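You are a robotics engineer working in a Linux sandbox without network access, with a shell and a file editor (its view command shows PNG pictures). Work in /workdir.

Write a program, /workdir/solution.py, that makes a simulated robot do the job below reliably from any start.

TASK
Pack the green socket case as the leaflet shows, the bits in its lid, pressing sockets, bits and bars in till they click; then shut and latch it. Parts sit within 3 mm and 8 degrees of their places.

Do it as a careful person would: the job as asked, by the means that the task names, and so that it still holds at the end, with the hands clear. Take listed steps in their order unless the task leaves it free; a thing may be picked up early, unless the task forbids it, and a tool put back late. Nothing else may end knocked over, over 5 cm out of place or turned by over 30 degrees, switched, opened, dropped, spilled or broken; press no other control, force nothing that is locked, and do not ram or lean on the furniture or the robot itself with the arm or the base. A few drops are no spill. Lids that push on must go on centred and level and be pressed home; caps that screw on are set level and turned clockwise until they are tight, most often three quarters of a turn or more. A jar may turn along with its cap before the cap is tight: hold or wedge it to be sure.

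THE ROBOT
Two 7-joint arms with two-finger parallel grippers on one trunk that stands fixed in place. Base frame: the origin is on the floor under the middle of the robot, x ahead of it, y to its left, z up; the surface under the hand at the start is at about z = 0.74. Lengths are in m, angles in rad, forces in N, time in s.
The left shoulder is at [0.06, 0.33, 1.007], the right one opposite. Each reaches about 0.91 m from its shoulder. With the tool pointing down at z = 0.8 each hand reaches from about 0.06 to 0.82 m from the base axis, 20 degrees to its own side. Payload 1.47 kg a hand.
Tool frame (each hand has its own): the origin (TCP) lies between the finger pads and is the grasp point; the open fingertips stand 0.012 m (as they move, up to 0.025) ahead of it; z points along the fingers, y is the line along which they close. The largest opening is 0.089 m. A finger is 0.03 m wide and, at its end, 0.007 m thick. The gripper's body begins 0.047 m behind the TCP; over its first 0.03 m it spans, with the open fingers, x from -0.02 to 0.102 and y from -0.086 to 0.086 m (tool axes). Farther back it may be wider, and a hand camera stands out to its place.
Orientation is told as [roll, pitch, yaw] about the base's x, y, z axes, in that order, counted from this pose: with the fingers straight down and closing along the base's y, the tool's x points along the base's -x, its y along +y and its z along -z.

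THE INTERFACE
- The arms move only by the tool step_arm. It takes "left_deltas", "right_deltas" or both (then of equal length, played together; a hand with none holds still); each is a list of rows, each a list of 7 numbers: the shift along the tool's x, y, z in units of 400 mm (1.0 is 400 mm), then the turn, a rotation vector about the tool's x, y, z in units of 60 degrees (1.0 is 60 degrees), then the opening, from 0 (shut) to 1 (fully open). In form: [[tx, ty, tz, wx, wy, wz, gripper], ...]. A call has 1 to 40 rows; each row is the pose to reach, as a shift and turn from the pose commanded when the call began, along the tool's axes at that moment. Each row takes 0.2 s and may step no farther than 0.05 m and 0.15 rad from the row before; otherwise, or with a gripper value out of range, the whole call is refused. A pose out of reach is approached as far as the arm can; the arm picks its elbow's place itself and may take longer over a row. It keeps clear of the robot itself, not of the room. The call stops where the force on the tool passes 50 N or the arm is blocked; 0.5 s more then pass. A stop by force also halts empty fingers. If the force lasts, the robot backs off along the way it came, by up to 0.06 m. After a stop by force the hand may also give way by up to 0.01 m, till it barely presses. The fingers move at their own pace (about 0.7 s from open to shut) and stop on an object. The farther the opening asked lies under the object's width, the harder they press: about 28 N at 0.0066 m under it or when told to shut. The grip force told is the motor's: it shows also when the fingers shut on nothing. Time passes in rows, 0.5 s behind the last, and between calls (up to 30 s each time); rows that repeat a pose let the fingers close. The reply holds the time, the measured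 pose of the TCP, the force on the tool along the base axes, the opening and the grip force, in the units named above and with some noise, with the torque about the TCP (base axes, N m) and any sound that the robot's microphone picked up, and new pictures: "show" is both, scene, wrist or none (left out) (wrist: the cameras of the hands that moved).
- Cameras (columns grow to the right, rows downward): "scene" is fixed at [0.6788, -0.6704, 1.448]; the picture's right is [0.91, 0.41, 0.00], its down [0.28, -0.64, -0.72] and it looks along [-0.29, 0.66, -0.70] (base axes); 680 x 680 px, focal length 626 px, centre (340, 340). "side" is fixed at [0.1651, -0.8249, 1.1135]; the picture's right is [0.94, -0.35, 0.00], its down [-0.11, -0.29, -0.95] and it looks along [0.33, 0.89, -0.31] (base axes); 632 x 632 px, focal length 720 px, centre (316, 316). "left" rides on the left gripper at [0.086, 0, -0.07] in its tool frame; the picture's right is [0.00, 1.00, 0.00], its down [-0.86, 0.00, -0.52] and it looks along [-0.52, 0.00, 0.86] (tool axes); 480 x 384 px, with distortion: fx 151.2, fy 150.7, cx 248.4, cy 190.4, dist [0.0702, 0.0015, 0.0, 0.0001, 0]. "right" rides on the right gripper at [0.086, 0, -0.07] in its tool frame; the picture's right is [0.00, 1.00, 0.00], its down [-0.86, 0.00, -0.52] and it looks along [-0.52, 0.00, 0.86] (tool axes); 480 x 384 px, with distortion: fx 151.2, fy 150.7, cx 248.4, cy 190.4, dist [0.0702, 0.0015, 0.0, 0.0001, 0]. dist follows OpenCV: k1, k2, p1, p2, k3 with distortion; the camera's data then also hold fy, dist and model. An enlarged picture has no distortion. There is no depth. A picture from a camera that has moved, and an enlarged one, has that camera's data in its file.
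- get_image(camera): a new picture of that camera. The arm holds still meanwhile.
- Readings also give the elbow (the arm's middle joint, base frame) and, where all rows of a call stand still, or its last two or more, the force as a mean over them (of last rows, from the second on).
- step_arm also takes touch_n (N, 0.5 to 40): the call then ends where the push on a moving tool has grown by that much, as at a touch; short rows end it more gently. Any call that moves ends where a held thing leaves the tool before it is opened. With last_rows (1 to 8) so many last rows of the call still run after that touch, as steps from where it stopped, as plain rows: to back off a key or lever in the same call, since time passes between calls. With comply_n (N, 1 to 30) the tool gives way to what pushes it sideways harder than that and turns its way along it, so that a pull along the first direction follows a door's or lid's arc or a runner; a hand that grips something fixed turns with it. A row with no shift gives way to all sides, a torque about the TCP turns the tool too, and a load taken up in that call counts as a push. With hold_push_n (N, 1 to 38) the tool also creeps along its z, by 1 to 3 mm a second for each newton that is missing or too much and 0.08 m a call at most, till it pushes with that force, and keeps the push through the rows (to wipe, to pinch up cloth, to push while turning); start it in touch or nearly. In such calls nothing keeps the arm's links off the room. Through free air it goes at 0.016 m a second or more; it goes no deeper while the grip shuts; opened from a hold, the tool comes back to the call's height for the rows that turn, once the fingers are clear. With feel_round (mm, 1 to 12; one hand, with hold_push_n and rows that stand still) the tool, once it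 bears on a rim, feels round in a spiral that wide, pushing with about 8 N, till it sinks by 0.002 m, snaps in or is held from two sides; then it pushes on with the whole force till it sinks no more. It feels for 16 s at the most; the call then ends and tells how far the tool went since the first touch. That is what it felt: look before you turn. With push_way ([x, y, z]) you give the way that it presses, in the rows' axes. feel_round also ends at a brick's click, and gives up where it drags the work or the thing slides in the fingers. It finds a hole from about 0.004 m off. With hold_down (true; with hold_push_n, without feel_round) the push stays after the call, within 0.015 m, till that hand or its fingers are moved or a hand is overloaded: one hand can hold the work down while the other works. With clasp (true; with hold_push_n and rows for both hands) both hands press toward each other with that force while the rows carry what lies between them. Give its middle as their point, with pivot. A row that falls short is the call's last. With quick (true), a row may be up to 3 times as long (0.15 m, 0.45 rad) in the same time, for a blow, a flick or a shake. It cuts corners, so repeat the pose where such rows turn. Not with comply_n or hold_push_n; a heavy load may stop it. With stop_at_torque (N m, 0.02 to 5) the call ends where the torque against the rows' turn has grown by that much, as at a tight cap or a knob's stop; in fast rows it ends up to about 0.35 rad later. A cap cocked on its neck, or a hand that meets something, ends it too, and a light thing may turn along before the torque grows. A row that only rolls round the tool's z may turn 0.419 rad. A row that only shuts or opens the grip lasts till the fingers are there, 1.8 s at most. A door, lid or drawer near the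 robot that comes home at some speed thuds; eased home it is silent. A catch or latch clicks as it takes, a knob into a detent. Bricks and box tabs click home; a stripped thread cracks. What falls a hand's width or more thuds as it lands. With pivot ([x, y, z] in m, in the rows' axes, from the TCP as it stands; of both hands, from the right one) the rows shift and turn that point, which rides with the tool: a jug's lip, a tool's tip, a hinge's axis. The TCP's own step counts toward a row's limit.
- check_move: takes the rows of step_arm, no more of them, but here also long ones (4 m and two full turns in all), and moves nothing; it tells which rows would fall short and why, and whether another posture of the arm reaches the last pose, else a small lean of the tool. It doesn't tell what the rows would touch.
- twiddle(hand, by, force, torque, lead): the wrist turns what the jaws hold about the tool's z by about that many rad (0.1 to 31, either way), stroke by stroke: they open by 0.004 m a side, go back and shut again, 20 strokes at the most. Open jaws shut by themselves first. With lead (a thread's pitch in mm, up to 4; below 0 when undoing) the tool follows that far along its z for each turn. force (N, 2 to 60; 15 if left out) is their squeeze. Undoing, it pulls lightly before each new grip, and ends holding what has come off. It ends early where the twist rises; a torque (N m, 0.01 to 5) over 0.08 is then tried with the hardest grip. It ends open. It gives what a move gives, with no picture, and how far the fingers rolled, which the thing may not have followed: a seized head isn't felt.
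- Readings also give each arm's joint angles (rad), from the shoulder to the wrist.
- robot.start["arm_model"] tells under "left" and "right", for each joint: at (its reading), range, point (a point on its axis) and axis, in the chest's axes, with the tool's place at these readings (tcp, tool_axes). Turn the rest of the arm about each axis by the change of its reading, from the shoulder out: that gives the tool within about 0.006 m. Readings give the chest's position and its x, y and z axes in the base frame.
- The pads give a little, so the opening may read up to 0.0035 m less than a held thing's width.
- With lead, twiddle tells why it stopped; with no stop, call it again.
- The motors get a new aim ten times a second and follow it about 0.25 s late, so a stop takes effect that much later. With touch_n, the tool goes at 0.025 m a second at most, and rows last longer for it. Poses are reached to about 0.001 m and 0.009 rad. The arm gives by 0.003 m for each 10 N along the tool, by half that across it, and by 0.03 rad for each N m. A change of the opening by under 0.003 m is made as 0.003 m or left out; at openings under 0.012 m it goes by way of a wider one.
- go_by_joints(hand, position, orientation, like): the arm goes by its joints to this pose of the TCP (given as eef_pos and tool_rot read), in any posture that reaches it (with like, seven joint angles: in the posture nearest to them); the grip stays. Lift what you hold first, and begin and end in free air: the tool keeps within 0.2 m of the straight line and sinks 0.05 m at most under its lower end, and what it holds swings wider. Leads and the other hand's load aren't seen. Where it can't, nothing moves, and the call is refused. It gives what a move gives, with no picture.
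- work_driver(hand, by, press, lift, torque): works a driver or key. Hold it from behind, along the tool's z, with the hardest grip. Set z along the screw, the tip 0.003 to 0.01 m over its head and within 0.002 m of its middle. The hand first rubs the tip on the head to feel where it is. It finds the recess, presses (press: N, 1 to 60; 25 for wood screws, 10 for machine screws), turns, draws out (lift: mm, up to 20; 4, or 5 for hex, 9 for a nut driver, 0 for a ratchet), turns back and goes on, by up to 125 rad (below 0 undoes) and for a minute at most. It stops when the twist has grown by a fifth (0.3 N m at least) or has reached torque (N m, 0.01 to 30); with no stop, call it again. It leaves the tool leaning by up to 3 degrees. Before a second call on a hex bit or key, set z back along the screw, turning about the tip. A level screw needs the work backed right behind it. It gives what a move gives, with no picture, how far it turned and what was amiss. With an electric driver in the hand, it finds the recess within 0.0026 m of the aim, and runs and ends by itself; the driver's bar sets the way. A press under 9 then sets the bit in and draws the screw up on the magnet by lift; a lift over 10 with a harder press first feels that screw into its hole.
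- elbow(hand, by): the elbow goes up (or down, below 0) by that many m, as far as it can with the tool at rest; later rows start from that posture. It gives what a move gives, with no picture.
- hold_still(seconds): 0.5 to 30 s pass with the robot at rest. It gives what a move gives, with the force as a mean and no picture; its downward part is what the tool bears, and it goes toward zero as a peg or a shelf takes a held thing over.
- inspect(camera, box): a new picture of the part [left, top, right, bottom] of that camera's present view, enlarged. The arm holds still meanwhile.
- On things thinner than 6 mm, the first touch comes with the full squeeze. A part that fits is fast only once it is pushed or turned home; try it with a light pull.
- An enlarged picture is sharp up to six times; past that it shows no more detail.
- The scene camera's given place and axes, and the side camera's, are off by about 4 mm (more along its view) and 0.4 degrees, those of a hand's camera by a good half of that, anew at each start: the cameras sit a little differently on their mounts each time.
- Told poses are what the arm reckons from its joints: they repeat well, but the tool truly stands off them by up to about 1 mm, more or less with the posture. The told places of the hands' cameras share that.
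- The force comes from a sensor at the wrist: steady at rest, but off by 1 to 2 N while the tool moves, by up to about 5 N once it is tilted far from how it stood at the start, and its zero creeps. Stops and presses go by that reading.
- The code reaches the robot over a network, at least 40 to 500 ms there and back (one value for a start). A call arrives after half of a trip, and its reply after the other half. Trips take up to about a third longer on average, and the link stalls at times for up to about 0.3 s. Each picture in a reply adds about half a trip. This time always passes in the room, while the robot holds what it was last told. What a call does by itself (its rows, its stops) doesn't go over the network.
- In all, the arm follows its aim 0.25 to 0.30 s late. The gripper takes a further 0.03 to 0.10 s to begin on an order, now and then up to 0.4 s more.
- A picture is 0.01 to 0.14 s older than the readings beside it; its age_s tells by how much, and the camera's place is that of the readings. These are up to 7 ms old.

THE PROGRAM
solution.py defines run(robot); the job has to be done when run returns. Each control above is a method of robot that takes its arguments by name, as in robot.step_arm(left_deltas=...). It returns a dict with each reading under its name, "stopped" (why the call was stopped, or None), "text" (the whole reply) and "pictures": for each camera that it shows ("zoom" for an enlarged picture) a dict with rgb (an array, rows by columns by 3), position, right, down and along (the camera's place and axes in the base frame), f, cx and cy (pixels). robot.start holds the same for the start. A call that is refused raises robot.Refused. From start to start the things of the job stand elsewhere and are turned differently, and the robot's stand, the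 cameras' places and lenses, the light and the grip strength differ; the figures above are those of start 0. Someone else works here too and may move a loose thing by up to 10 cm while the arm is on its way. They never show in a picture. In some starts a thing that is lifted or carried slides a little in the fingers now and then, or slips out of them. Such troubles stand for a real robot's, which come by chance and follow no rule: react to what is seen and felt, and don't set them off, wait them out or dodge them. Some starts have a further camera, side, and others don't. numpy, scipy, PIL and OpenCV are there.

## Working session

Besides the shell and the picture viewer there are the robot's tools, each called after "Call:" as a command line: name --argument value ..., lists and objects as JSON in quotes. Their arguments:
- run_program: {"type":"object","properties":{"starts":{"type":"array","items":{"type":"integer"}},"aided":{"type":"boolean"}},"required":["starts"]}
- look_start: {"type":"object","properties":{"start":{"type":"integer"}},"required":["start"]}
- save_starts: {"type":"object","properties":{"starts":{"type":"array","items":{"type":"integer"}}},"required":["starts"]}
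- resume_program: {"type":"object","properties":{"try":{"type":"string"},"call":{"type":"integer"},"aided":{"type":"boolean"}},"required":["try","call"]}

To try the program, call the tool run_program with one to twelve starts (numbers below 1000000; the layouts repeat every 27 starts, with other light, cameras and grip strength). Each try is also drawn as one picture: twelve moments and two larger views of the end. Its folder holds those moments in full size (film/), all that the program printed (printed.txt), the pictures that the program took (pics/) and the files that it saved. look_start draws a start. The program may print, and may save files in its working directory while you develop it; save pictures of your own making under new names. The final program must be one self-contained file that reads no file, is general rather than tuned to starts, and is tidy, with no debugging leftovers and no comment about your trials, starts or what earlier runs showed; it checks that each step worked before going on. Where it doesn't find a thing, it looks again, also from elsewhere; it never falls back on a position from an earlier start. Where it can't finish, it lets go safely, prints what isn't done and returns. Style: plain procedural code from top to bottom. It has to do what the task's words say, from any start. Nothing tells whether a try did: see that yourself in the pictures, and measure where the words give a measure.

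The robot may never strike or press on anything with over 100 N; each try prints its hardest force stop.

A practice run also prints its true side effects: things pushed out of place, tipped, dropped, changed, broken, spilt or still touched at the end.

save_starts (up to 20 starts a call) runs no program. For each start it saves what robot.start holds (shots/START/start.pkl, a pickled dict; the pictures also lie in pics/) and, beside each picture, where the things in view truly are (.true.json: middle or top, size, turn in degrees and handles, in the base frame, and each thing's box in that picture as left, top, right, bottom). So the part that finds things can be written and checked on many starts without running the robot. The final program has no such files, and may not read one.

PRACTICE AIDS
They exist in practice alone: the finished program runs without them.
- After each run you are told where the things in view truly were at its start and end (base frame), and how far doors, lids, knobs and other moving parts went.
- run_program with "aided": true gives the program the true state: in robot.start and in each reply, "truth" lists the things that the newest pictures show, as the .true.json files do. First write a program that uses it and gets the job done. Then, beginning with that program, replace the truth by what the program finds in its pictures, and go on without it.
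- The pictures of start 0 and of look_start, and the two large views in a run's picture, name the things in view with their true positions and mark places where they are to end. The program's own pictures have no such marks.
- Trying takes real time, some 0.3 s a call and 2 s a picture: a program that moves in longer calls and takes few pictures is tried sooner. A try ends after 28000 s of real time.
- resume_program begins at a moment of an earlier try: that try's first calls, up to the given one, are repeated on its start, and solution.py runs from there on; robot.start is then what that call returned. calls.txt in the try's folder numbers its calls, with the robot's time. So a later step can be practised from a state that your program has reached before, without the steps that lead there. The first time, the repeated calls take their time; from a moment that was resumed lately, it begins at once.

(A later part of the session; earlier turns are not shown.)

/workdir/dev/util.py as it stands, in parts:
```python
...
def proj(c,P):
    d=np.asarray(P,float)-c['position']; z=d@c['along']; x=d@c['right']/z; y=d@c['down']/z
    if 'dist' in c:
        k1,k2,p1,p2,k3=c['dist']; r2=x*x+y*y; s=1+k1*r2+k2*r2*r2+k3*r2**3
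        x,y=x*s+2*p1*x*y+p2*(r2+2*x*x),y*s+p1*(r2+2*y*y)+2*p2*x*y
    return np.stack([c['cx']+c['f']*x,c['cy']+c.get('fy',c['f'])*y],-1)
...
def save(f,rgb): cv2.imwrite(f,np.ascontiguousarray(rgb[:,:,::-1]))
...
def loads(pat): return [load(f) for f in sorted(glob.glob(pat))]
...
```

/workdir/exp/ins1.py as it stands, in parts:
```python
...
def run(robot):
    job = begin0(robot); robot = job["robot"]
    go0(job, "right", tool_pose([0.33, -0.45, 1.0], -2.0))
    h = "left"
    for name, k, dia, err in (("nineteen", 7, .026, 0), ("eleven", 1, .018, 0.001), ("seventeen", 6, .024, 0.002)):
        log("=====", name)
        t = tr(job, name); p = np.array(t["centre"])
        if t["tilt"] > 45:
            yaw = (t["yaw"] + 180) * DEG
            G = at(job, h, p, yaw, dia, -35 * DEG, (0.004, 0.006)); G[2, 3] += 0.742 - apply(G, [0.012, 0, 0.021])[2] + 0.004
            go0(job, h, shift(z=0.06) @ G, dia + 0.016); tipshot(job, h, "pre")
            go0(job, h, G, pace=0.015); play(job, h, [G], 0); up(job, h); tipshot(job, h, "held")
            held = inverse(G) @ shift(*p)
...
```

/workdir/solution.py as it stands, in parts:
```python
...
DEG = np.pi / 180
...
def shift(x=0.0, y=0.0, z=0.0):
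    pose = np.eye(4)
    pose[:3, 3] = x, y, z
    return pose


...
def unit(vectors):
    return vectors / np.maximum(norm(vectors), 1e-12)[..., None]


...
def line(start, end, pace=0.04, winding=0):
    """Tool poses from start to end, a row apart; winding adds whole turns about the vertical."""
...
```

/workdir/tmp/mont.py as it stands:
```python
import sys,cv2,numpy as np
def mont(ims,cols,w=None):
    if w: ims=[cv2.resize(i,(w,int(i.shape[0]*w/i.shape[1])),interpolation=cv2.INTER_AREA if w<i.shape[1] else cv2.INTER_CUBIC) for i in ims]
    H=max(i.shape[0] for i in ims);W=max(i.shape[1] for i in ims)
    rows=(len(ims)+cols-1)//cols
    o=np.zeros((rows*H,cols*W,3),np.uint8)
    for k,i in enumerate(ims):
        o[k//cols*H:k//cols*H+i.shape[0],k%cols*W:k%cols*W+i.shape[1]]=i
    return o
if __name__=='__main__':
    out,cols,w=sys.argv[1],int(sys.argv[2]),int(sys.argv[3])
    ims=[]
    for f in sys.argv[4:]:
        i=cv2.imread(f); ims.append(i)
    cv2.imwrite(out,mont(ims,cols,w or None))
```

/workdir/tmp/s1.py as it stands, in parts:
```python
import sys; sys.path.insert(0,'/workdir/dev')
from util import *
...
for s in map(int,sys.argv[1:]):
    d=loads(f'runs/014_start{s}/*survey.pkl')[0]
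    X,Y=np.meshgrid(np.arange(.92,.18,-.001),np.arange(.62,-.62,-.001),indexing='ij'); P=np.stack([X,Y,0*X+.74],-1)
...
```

View /workdir/tmp/a.jpg

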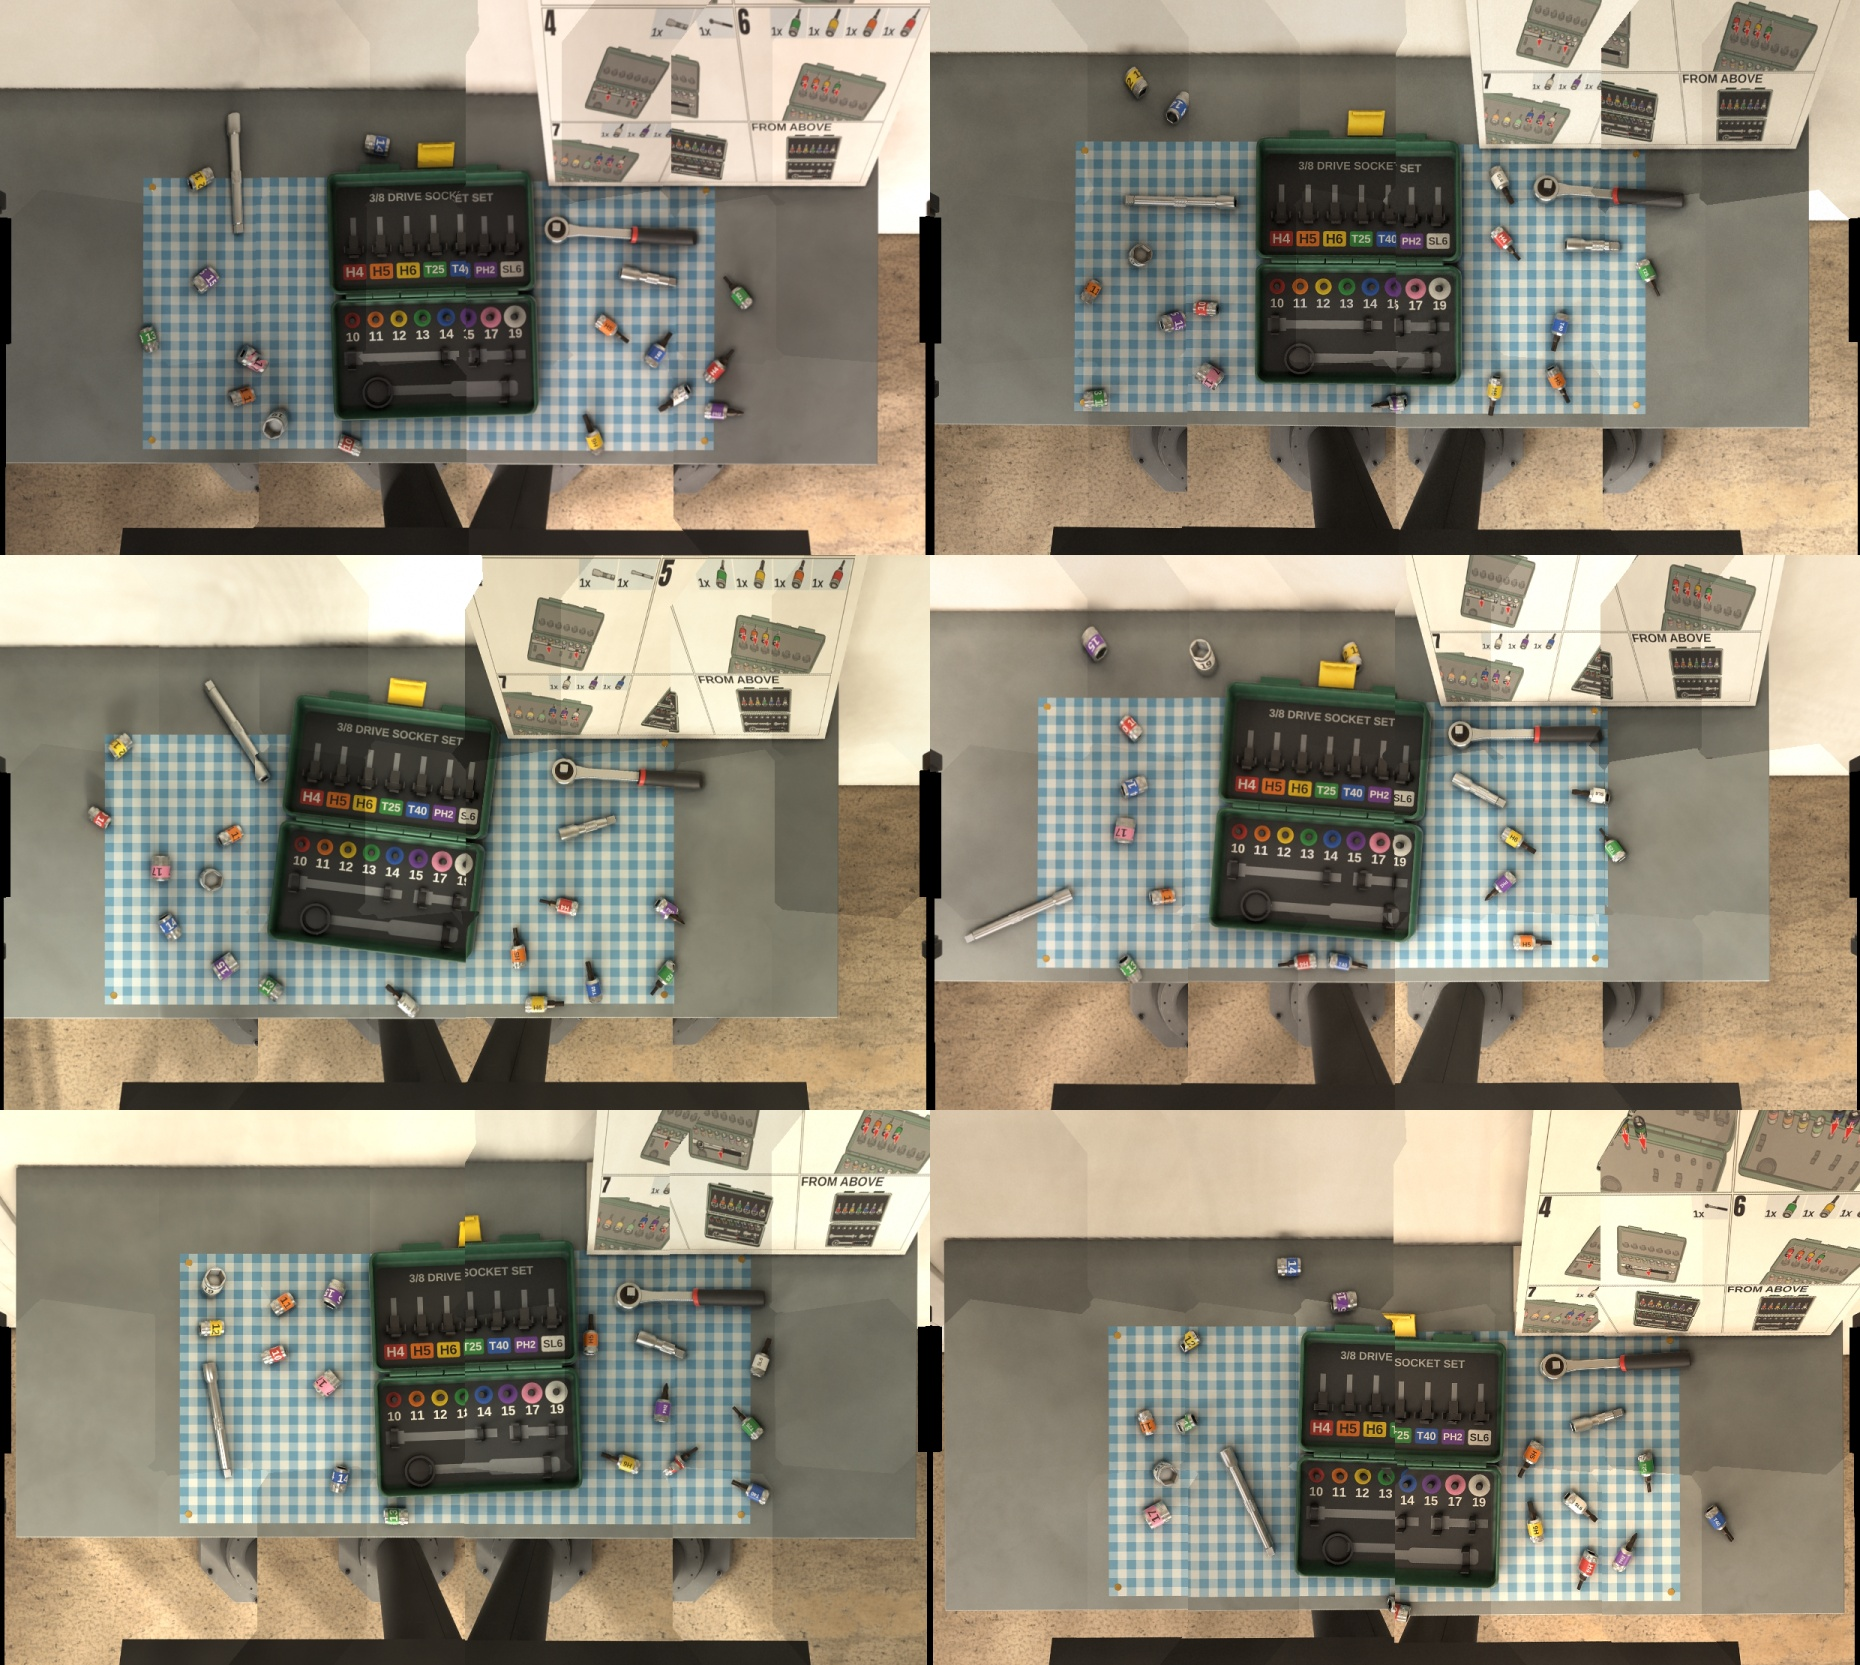

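```bash
cd /workdir && cat >> dev/util.py <<'E'
def pr(v,P):
    d=(P-v['camera'][:3,3])@v['camera'][:3,:3]; return d[...,:2]/d[...,2:]*v['f']+v['centre']-.5
def asview(d):
    c=d['picture']; T=np.eye(4); T[:3,3]=c['position']; T[:3,:3]=np.stack([c['right'],c['down'],c['along']],1)
    return dict(rgb=c['rgb'],f=c['f'],centre=np.array([c['cx'],c['cy']]),camera=T,hand=d['hand'],tool=d['pose'],width=d['width'],truth={t['name']:t for t in d.get('truth') or []})
def vplane(v,T,x0,x1,y0,y1,res,grid=5):
    X,Y=np.meshgrid(np.arange(x0,x1,res),np.arange(y1,y0,-res)); P=np.stack([X,Y,0*X],-1)/1000@T[:3,:3].T+T[:3,3]
    uv=pr(v,P).astype(np.float32); o=cv2.remap(v['rgb'],uv[...,0],uv[...,1],cv2.INTER_CUBIC); o=(255*(o/255.)**.75).astype(np.uint8)
    for a in range(int(np.ceil(x0/grid))*grid,int(x1),grid):
        u=int(round((a-x0)/res)); cv2.line(o,(u,0),(u,8),(255,0,0),1); m=o.shape[0]//2; cv2.line(o,(u,m-3),(u,m+3),(0,255,0),1)
        if a%(2*grid)==0: cv2.putText(o,str(a),(u-8,20),0,.4,(255,0,0),1)
    return o
E
cat > tmp/p1.py <<'E'
import sys; sys.path.insert(0,'/workdir/dev'); sys.path.insert(0,'/workdir')
from util import *
from solution import shift,turn,apply,DEG,unit
ims=[]
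for s in range(6):
    d=loads(f'runs/014_start{s}/*survey.pkl')[0]
    for n,t in d['truth'].items():
        if 'case' in n or 'ratchet' in n or 'nineteen' in n: continue
        a=(t['yaw']-(90 if 'bit' in n else 0))*DEG; ax=np.array([np.cos(a),np.sin(a),0]); p=np.array(t['centre'])
        for v in d['close']+d['views']:
            uv=pr(v,p); w=v['camera'][:3,3]-p; sc=v['f']/abs(w@v['camera'][:3,2])/1000
            if min(uv[0],480-uv[0],uv[1],384-uv[1])<sc*22 or abs(unit(w)@ax)>.15: continue
            T=shift(*p); y=unit(np.cross(w,ax)); T[:3,:3]=np.stack([ax,y,np.cross(ax,y)],1)
            ims.append((n,sc,vplane(v,T,-30,30,-15,15,.125)))
best={}
for n,sc,o in ims:
    if sc>best.get(n,(0,))[0]: best[n]=(sc,o)
L=[]
for n in sorted(best,key=lambda n:'bit' in n):
    o=best[n][1]; cv2.putText(o,n[:9]+' %.1f'%best[n][0],(2,232),0,.5,(255,255,0),1); L.append(o)
while len(L)%4: L.append(L[0]*0)
save('tmp/a.jpg',np.vstack([np.hstack(L[i:i+4]) for i in range(0,len(L),4)]))
E
timeout 200 python3 tmp/p1.py
```

```text
(no output)
```

View /workdir/tmp/a.jpg

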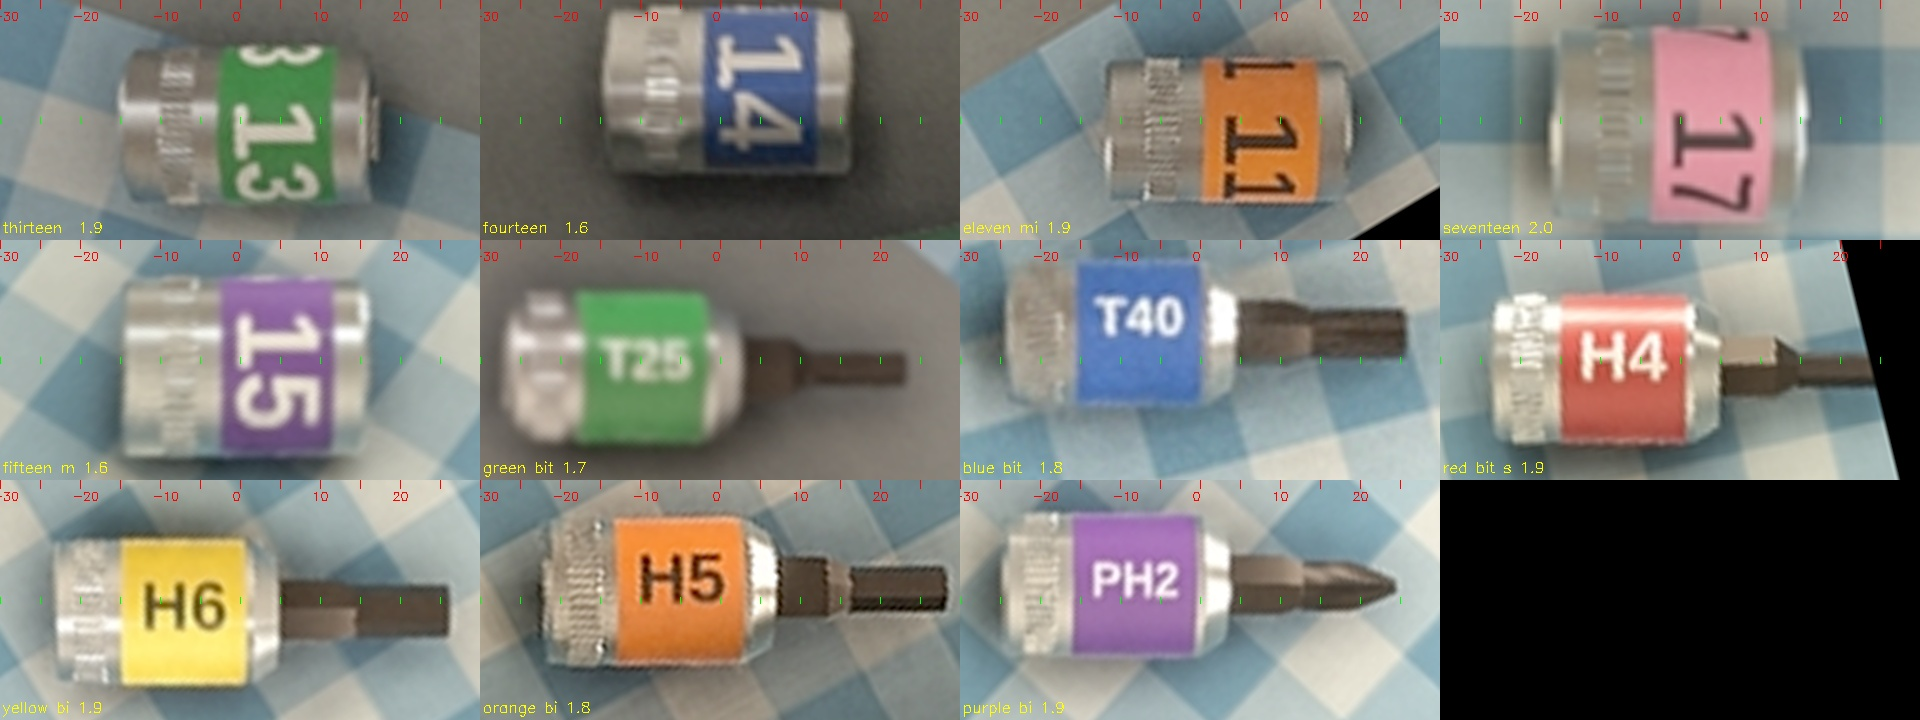

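```bash
cd /workdir && ls . src dev exp runs && cat build.py && cat src/10_geometry.py src/20_arm.py src/30_pictures.py
```

```text
.:
build.py
dev
exp
pics
runs
shots
solution.py
src
start0
tmp

dev:
base0.py
devlog.py
lg.sh
show.py
util.py

exp:
common.py
ins1.py
ins2.py
ins3.py
latch1.py
latch2.py
lid1.py
lid2.py
photo.py
survey0.py

runs:
003_start0
004_start0
005_start0
006_start0
007_start0
008_start0
009_start0
010_start0
011_start0
012_start0
013_start0
014_start0
014_start1
014_start2
014_start3
014_start4
014_start5

src:
10_geometry.py
20_arm.py
30_pictures.py
"""build.py [final] [exp/file.py] [upto=NN]"""
import sys,glob,re
args=sys.argv[1:]
upto=next((a[5:] for a in args if a.startswith('upto=')),'99')
exp=[a for a in args if a.endswith('.py') and not a.startswith('out=')]
out=next((a[4:] for a in args if a.startswith('out=')),'/workdir/solution.py')
s=''.join(open(f).read() for f in sorted(glob.glob('/workdir/src/*.py')) if f.split('/')[-1][:2]<=upto)
if 'final' in args:
    s=''.join(l for l in s.splitlines(True) if not l.rstrip().endswith('#dev'))
else:
    s+=open('/workdir/dev/devlog.py').read()
    for e in exp: s+='\n\n'+open(e).read()
compile(s,'solution.py','exec')
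open(out,'w').write(s); print(len(s.splitlines()),'lines')
"""Pack the socket case, then shut and latch it."""
import itertools
import time  #dev

import cv2
import numpy as np
from scipy import ndimage
from scipy.spatial.transform import Rotation

MM = 0.001
DEG = np.pi / 180
HANDS = ("left", "right")


class Setback(Exception):
    """A step did not work out; the caller looks again and starts it anew."""


# ---------------------------------------------------------------- geometry

DOWN = np.diag([-1.0, 1.0, -1.0, 1.0])


def shift(x=0.0, y=0.0, z=0.0):
    pose = np.eye(4)
    pose[:3, 3] = x, y, z
    return pose


def turn(x=0.0, y=0.0, z=0.0):
    pose = np.eye(4)
    pose[:3, :3] = cv2.Rodrigues(np.array([x, y, z], float))[0]
    return pose


def inverse(pose):
    return np.linalg.inv(pose)


def apply(pose, points):
    return np.asarray(points, float) @ pose[:3, :3].T + pose[:3, 3]


def rotation_vector(pose):
    return Rotation.from_matrix(pose[..., :3, :3]).as_rotvec()


def norm(vectors):
    return np.linalg.norm(vectors, axis=-1)


def unit(vectors):
    return vectors / np.maximum(norm(vectors), 1e-12)[..., None]


def wrap(angle):
    return (angle + np.pi) % (2 * np.pi) - np.pi


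def heading(vector):
    return np.arctan2(vector[1], vector[0])


def gap(a, b):
    """Distance and angle between two poses."""
    cosine = (np.sum(a[:3, :3] * b[:3, :3]) - 1) / 2
    return norm(a[:3, 3] - b[:3, 3]), np.arccos(np.clip(cosine, -1, 1))


def tool_pose(position, yaw, lean=(0.0, 0.0)):
    return shift(*position) @ turn(z=yaw) @ turn(lean[0], lean[1]) @ DOWN


def yaw_and_lean(pose):
    upright = pose @ DOWN
    yaw = np.arctan2(upright[1, 0] - upright[0, 1], upright[0, 0] + upright[1, 1])
    return yaw, rotation_vector(turn(z=-yaw) @ upright)[:2]


def line(start, end, pace=0.04, winding=0):
    """Tool poses from start to end, a row apart; winding adds whole turns about the vertical."""
    (yaw0, lean0), (yaw1, lean1) = yaw_and_lean(start), yaw_and_lean(end)
    sweep = wrap(yaw1 - yaw0) + 2 * np.pi * winding
    way = end[:3, 3] - start[:3, 3]
    rows = int(np.ceil(max(norm(way) / pace, np.hypot(sweep, 1.3 * norm(lean1 - lean0)) / 0.135, 1)))
    return [tool_pose(start[:3, 3] + t * way, yaw0 + t * sweep, lean0 + t * (lean1 - lean0))
            for t in np.arange(1, rows + 1) / rows]


# ---------------------------------------------------------------- the arms

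FULL_OPENING = 0.089


def tip_reach(opening):
    """How far the fingertips stand ahead of the TCP; they swing on links 55 mm long."""
    return np.sqrt(0.055 ** 2 - (opening / 2 - 0.009) ** 2) - 0.030


def note_readings(job, reply):
    for hand in HANDS:
        arm = job[hand]
        pose = shift(*reply[hand + "_eef_pos"])
        pose[:3, :3] = Rotation.from_euler("xyz", reply[hand + "_tool_rot"]).as_matrix()
        arm["pose"] = pose @ DOWN
        arm["joints"] = np.array(reply[hand + "_joint angles"], float)
        arm["force"] = np.array(reply[hand + "_ft_force"], float)
        arm["width"] = float(reply[hand + "_gripper_width"])


def forward(arm, joints):
    """Tool poses, joint places and joint axes for a batch of joint angles."""
    model = arm["model"]
    rotation = np.tile(arm["chest"][:3, :3], (len(joints), 1, 1))
    offset = np.tile(arm["chest"][:3, 3], (len(joints), 1))
    places, axes = [], []
    for point, axis, angle in zip(model["point"], unit(model["axis"]), (joints - model["at"]).T):
        places.append(rotation @ point + offset)
        axes.append(rotation @ axis)
        rotation = rotation @ Rotation.from_rotvec(angle[:, None] * axis).as_matrix()
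        offset = places[-1] - rotation @ point
    poses = np.tile(np.eye(4), (len(joints), 1, 1))
    poses[:, :3, :3] = rotation @ model["tool_axes"].T
    poses[:, :3, 3] = rotation @ model["tcp"] + offset
    return poses, np.stack(places, 1), np.stack(axes, 1)


def solve_joints(arm, joints, goals, rounds):
    """Least-motion inverse kinematics: the joints, what is left of the error, and the joint places."""
    for _ in range(rounds + 1):
        poses, places, axes = forward(arm, joints)
        error = np.hstack([goals[:, :3, 3] - poses[:, :3, 3],
                           0.3 * rotation_vector(goals[:, :3, :3] @ poses[:, :3, :3].transpose(0, 2, 1))])
        if norm(error).max() < 0.5 * MM:
            break
        columns = np.concatenate([np.cross(axes, poses[:, None, :3, 3] - places), 0.3 * axes], 2)
        square = columns.transpose(0, 2, 1) @ columns + 1e-4 * np.eye(6)
        step = (columns @ np.linalg.solve(square, error[..., None]))[..., 0]
        joints = joints + step / np.maximum(np.abs(step).max(1, keepdims=True) / 0.4, 1)
    return joints, norm(error), places


def easy_postures(arm, goals):
    """The elbow-up joints for each goal, reached from a posture that faces it."""
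    model = arm["model"]
    outward = goals[:, :3, 3] - 0.25 * goals[:, :3, 2] - apply(arm["chest"], model["point"][0])
    bearing = heading(outward.T)
    upright = goals @ DOWN
    yaw = np.arctan2(upright[:, 1, 0] - upright[:, 0, 1], upright[:, 0, 0] + upright[:, 1, 1])
    sense = np.sign(model["axis"][0][2])
    seeds = np.tile([0.0, 0.2, 0.0, 1.9, 0.0, 1.04, 0.0], (len(goals), 1))
    seeds[:, 0] = sense * bearing
    seeds[:, 6] = sense * wrap(bearing - yaw + np.pi)
    joints, error, places = solve_joints(arm, seeds, goals, 14)
    joints[:, 6] = wrap(joints[:, 6])
    return joints, error, places


def slack(arm, joints, error):
    """How far postures are from the joints' ends and from a stretched elbow, in rad; below 0 if out of reach."""
    low, high = arm["model"]["range"].T
    room = np.minimum(joints - low, high - joints)
    room[:, 3] = np.minimum(joints[:, 3] - 0.45, 2 * (high[3] - joints[:, 3]) + 0.05)
    return np.where(error < 2 * MM, room.min(1), -1.0)


def play(job, hand, poses, opening=None, **options):
    """Send the tool through the poses, a row each. Returns why it stopped, or None."""
    arm = job[hand]
    if opening is not None:
        arm["opening"] = float(np.clip(opening, 0, FULL_OPENING))
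    poses = list(poses)
    job["heard"] = ""
    while poses:
        rows = []
        for pose in poses[:40]:
            change = inverse(arm["aim"]) @ pose
            rows.append([*map(float, change[:3, 3] / 0.4), *map(float, rotation_vector(change) / (60 * DEG)),
                         arm["opening"] / FULL_OPENING])
        reply = job["robot"].step_arm(**{hand + "_deltas": rows}, **options)
        note_readings(job, reply)
        job["heard"] += reply["text"]
        arm["aim"], poses = poses[len(rows) - 1], poses[len(rows):]
        distance, angle = gap(arm["aim"], arm["pose"])
        log_move(job, hand, reply, len(rows), options)  #dev
        if reply["stopped"] or (distance - 1.2 * MM * norm(arm["force"]) > 6 * MM) or angle > 0.1:
            arm["aim"] = arm["pose"]
            return reply["stopped"] or "the arm fell short"
    return None


def give(arm, direction):
    """Where to aim, per metre of over-travel, so that the springy arm pushes purely along the direction."""
    poses, places, axes = forward(arm, arm["joints"][None])
    columns = np.cross(axes[0], apply(poses[0], [0, 0, 0.025]) - places[0])
    way = columns.T @ columns @ direction
    return way / (way @ direction)


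# ---------------------------------------------------------------- pictures

def camera_pose(picture):
    pose = shift(*picture["position"])
    pose[:3, :3] = np.stack([picture["right"], picture["down"], picture["along"]], 1)
    return pose


def ring(centre, radius, count=12):
    angles = np.arange(count) * 2 * np.pi / count
    return np.asarray(centre) + radius * np.stack([np.cos(angles), np.sin(angles), 0 * angles], 1)


def photograph(job, hand, points):
    """An enlarged picture of the points, taken by the hand's camera."""
    arm = job[hand]
    lens = arm["lens"]
    seen = apply(inverse(arm["pose"] @ arm["mount"]), points)
    flat = np.clip(seen[:, :2] / np.maximum(seen[:, 2:], 0.02), -2, 2)
    square = (flat ** 2).sum(1, keepdims=True)
    flat *= 1 + lens["dist"][0] * square + lens["dist"][1] * square ** 2
    pixels = flat * [lens["f"], lens["fy"]] + [lens["cx"], lens["cy"]]
    size = np.array(lens["rgb"].shape[1::-1])
    half = size / 2 * np.clip((np.ptp(pixels, axis=0) / size).max(), 1 / 6, 0.8)
    middle = np.clip((pixels.min(0) + pixels.max(0)) / 2, half, size - half)
    box = [int(round(side)) for side in (*(middle - half), *(middle + half))]
    picture = job["robot"].inspect(camera=hand, box=box)["pictures"]["zoom"]
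    return {"rgb": np.asarray(picture["rgb"]), "f": picture["f"], "centre": np.array([picture["cx"], picture["cy"]]),
            "camera": shift(*arm["pose"][:3, :3] @ arm["mount_error"]) @ camera_pose(picture),
            "hand": hand, "tool": arm["pose"], "width": arm["width"], "white": arm["white"], "cloth": arm["cloth"]}
```

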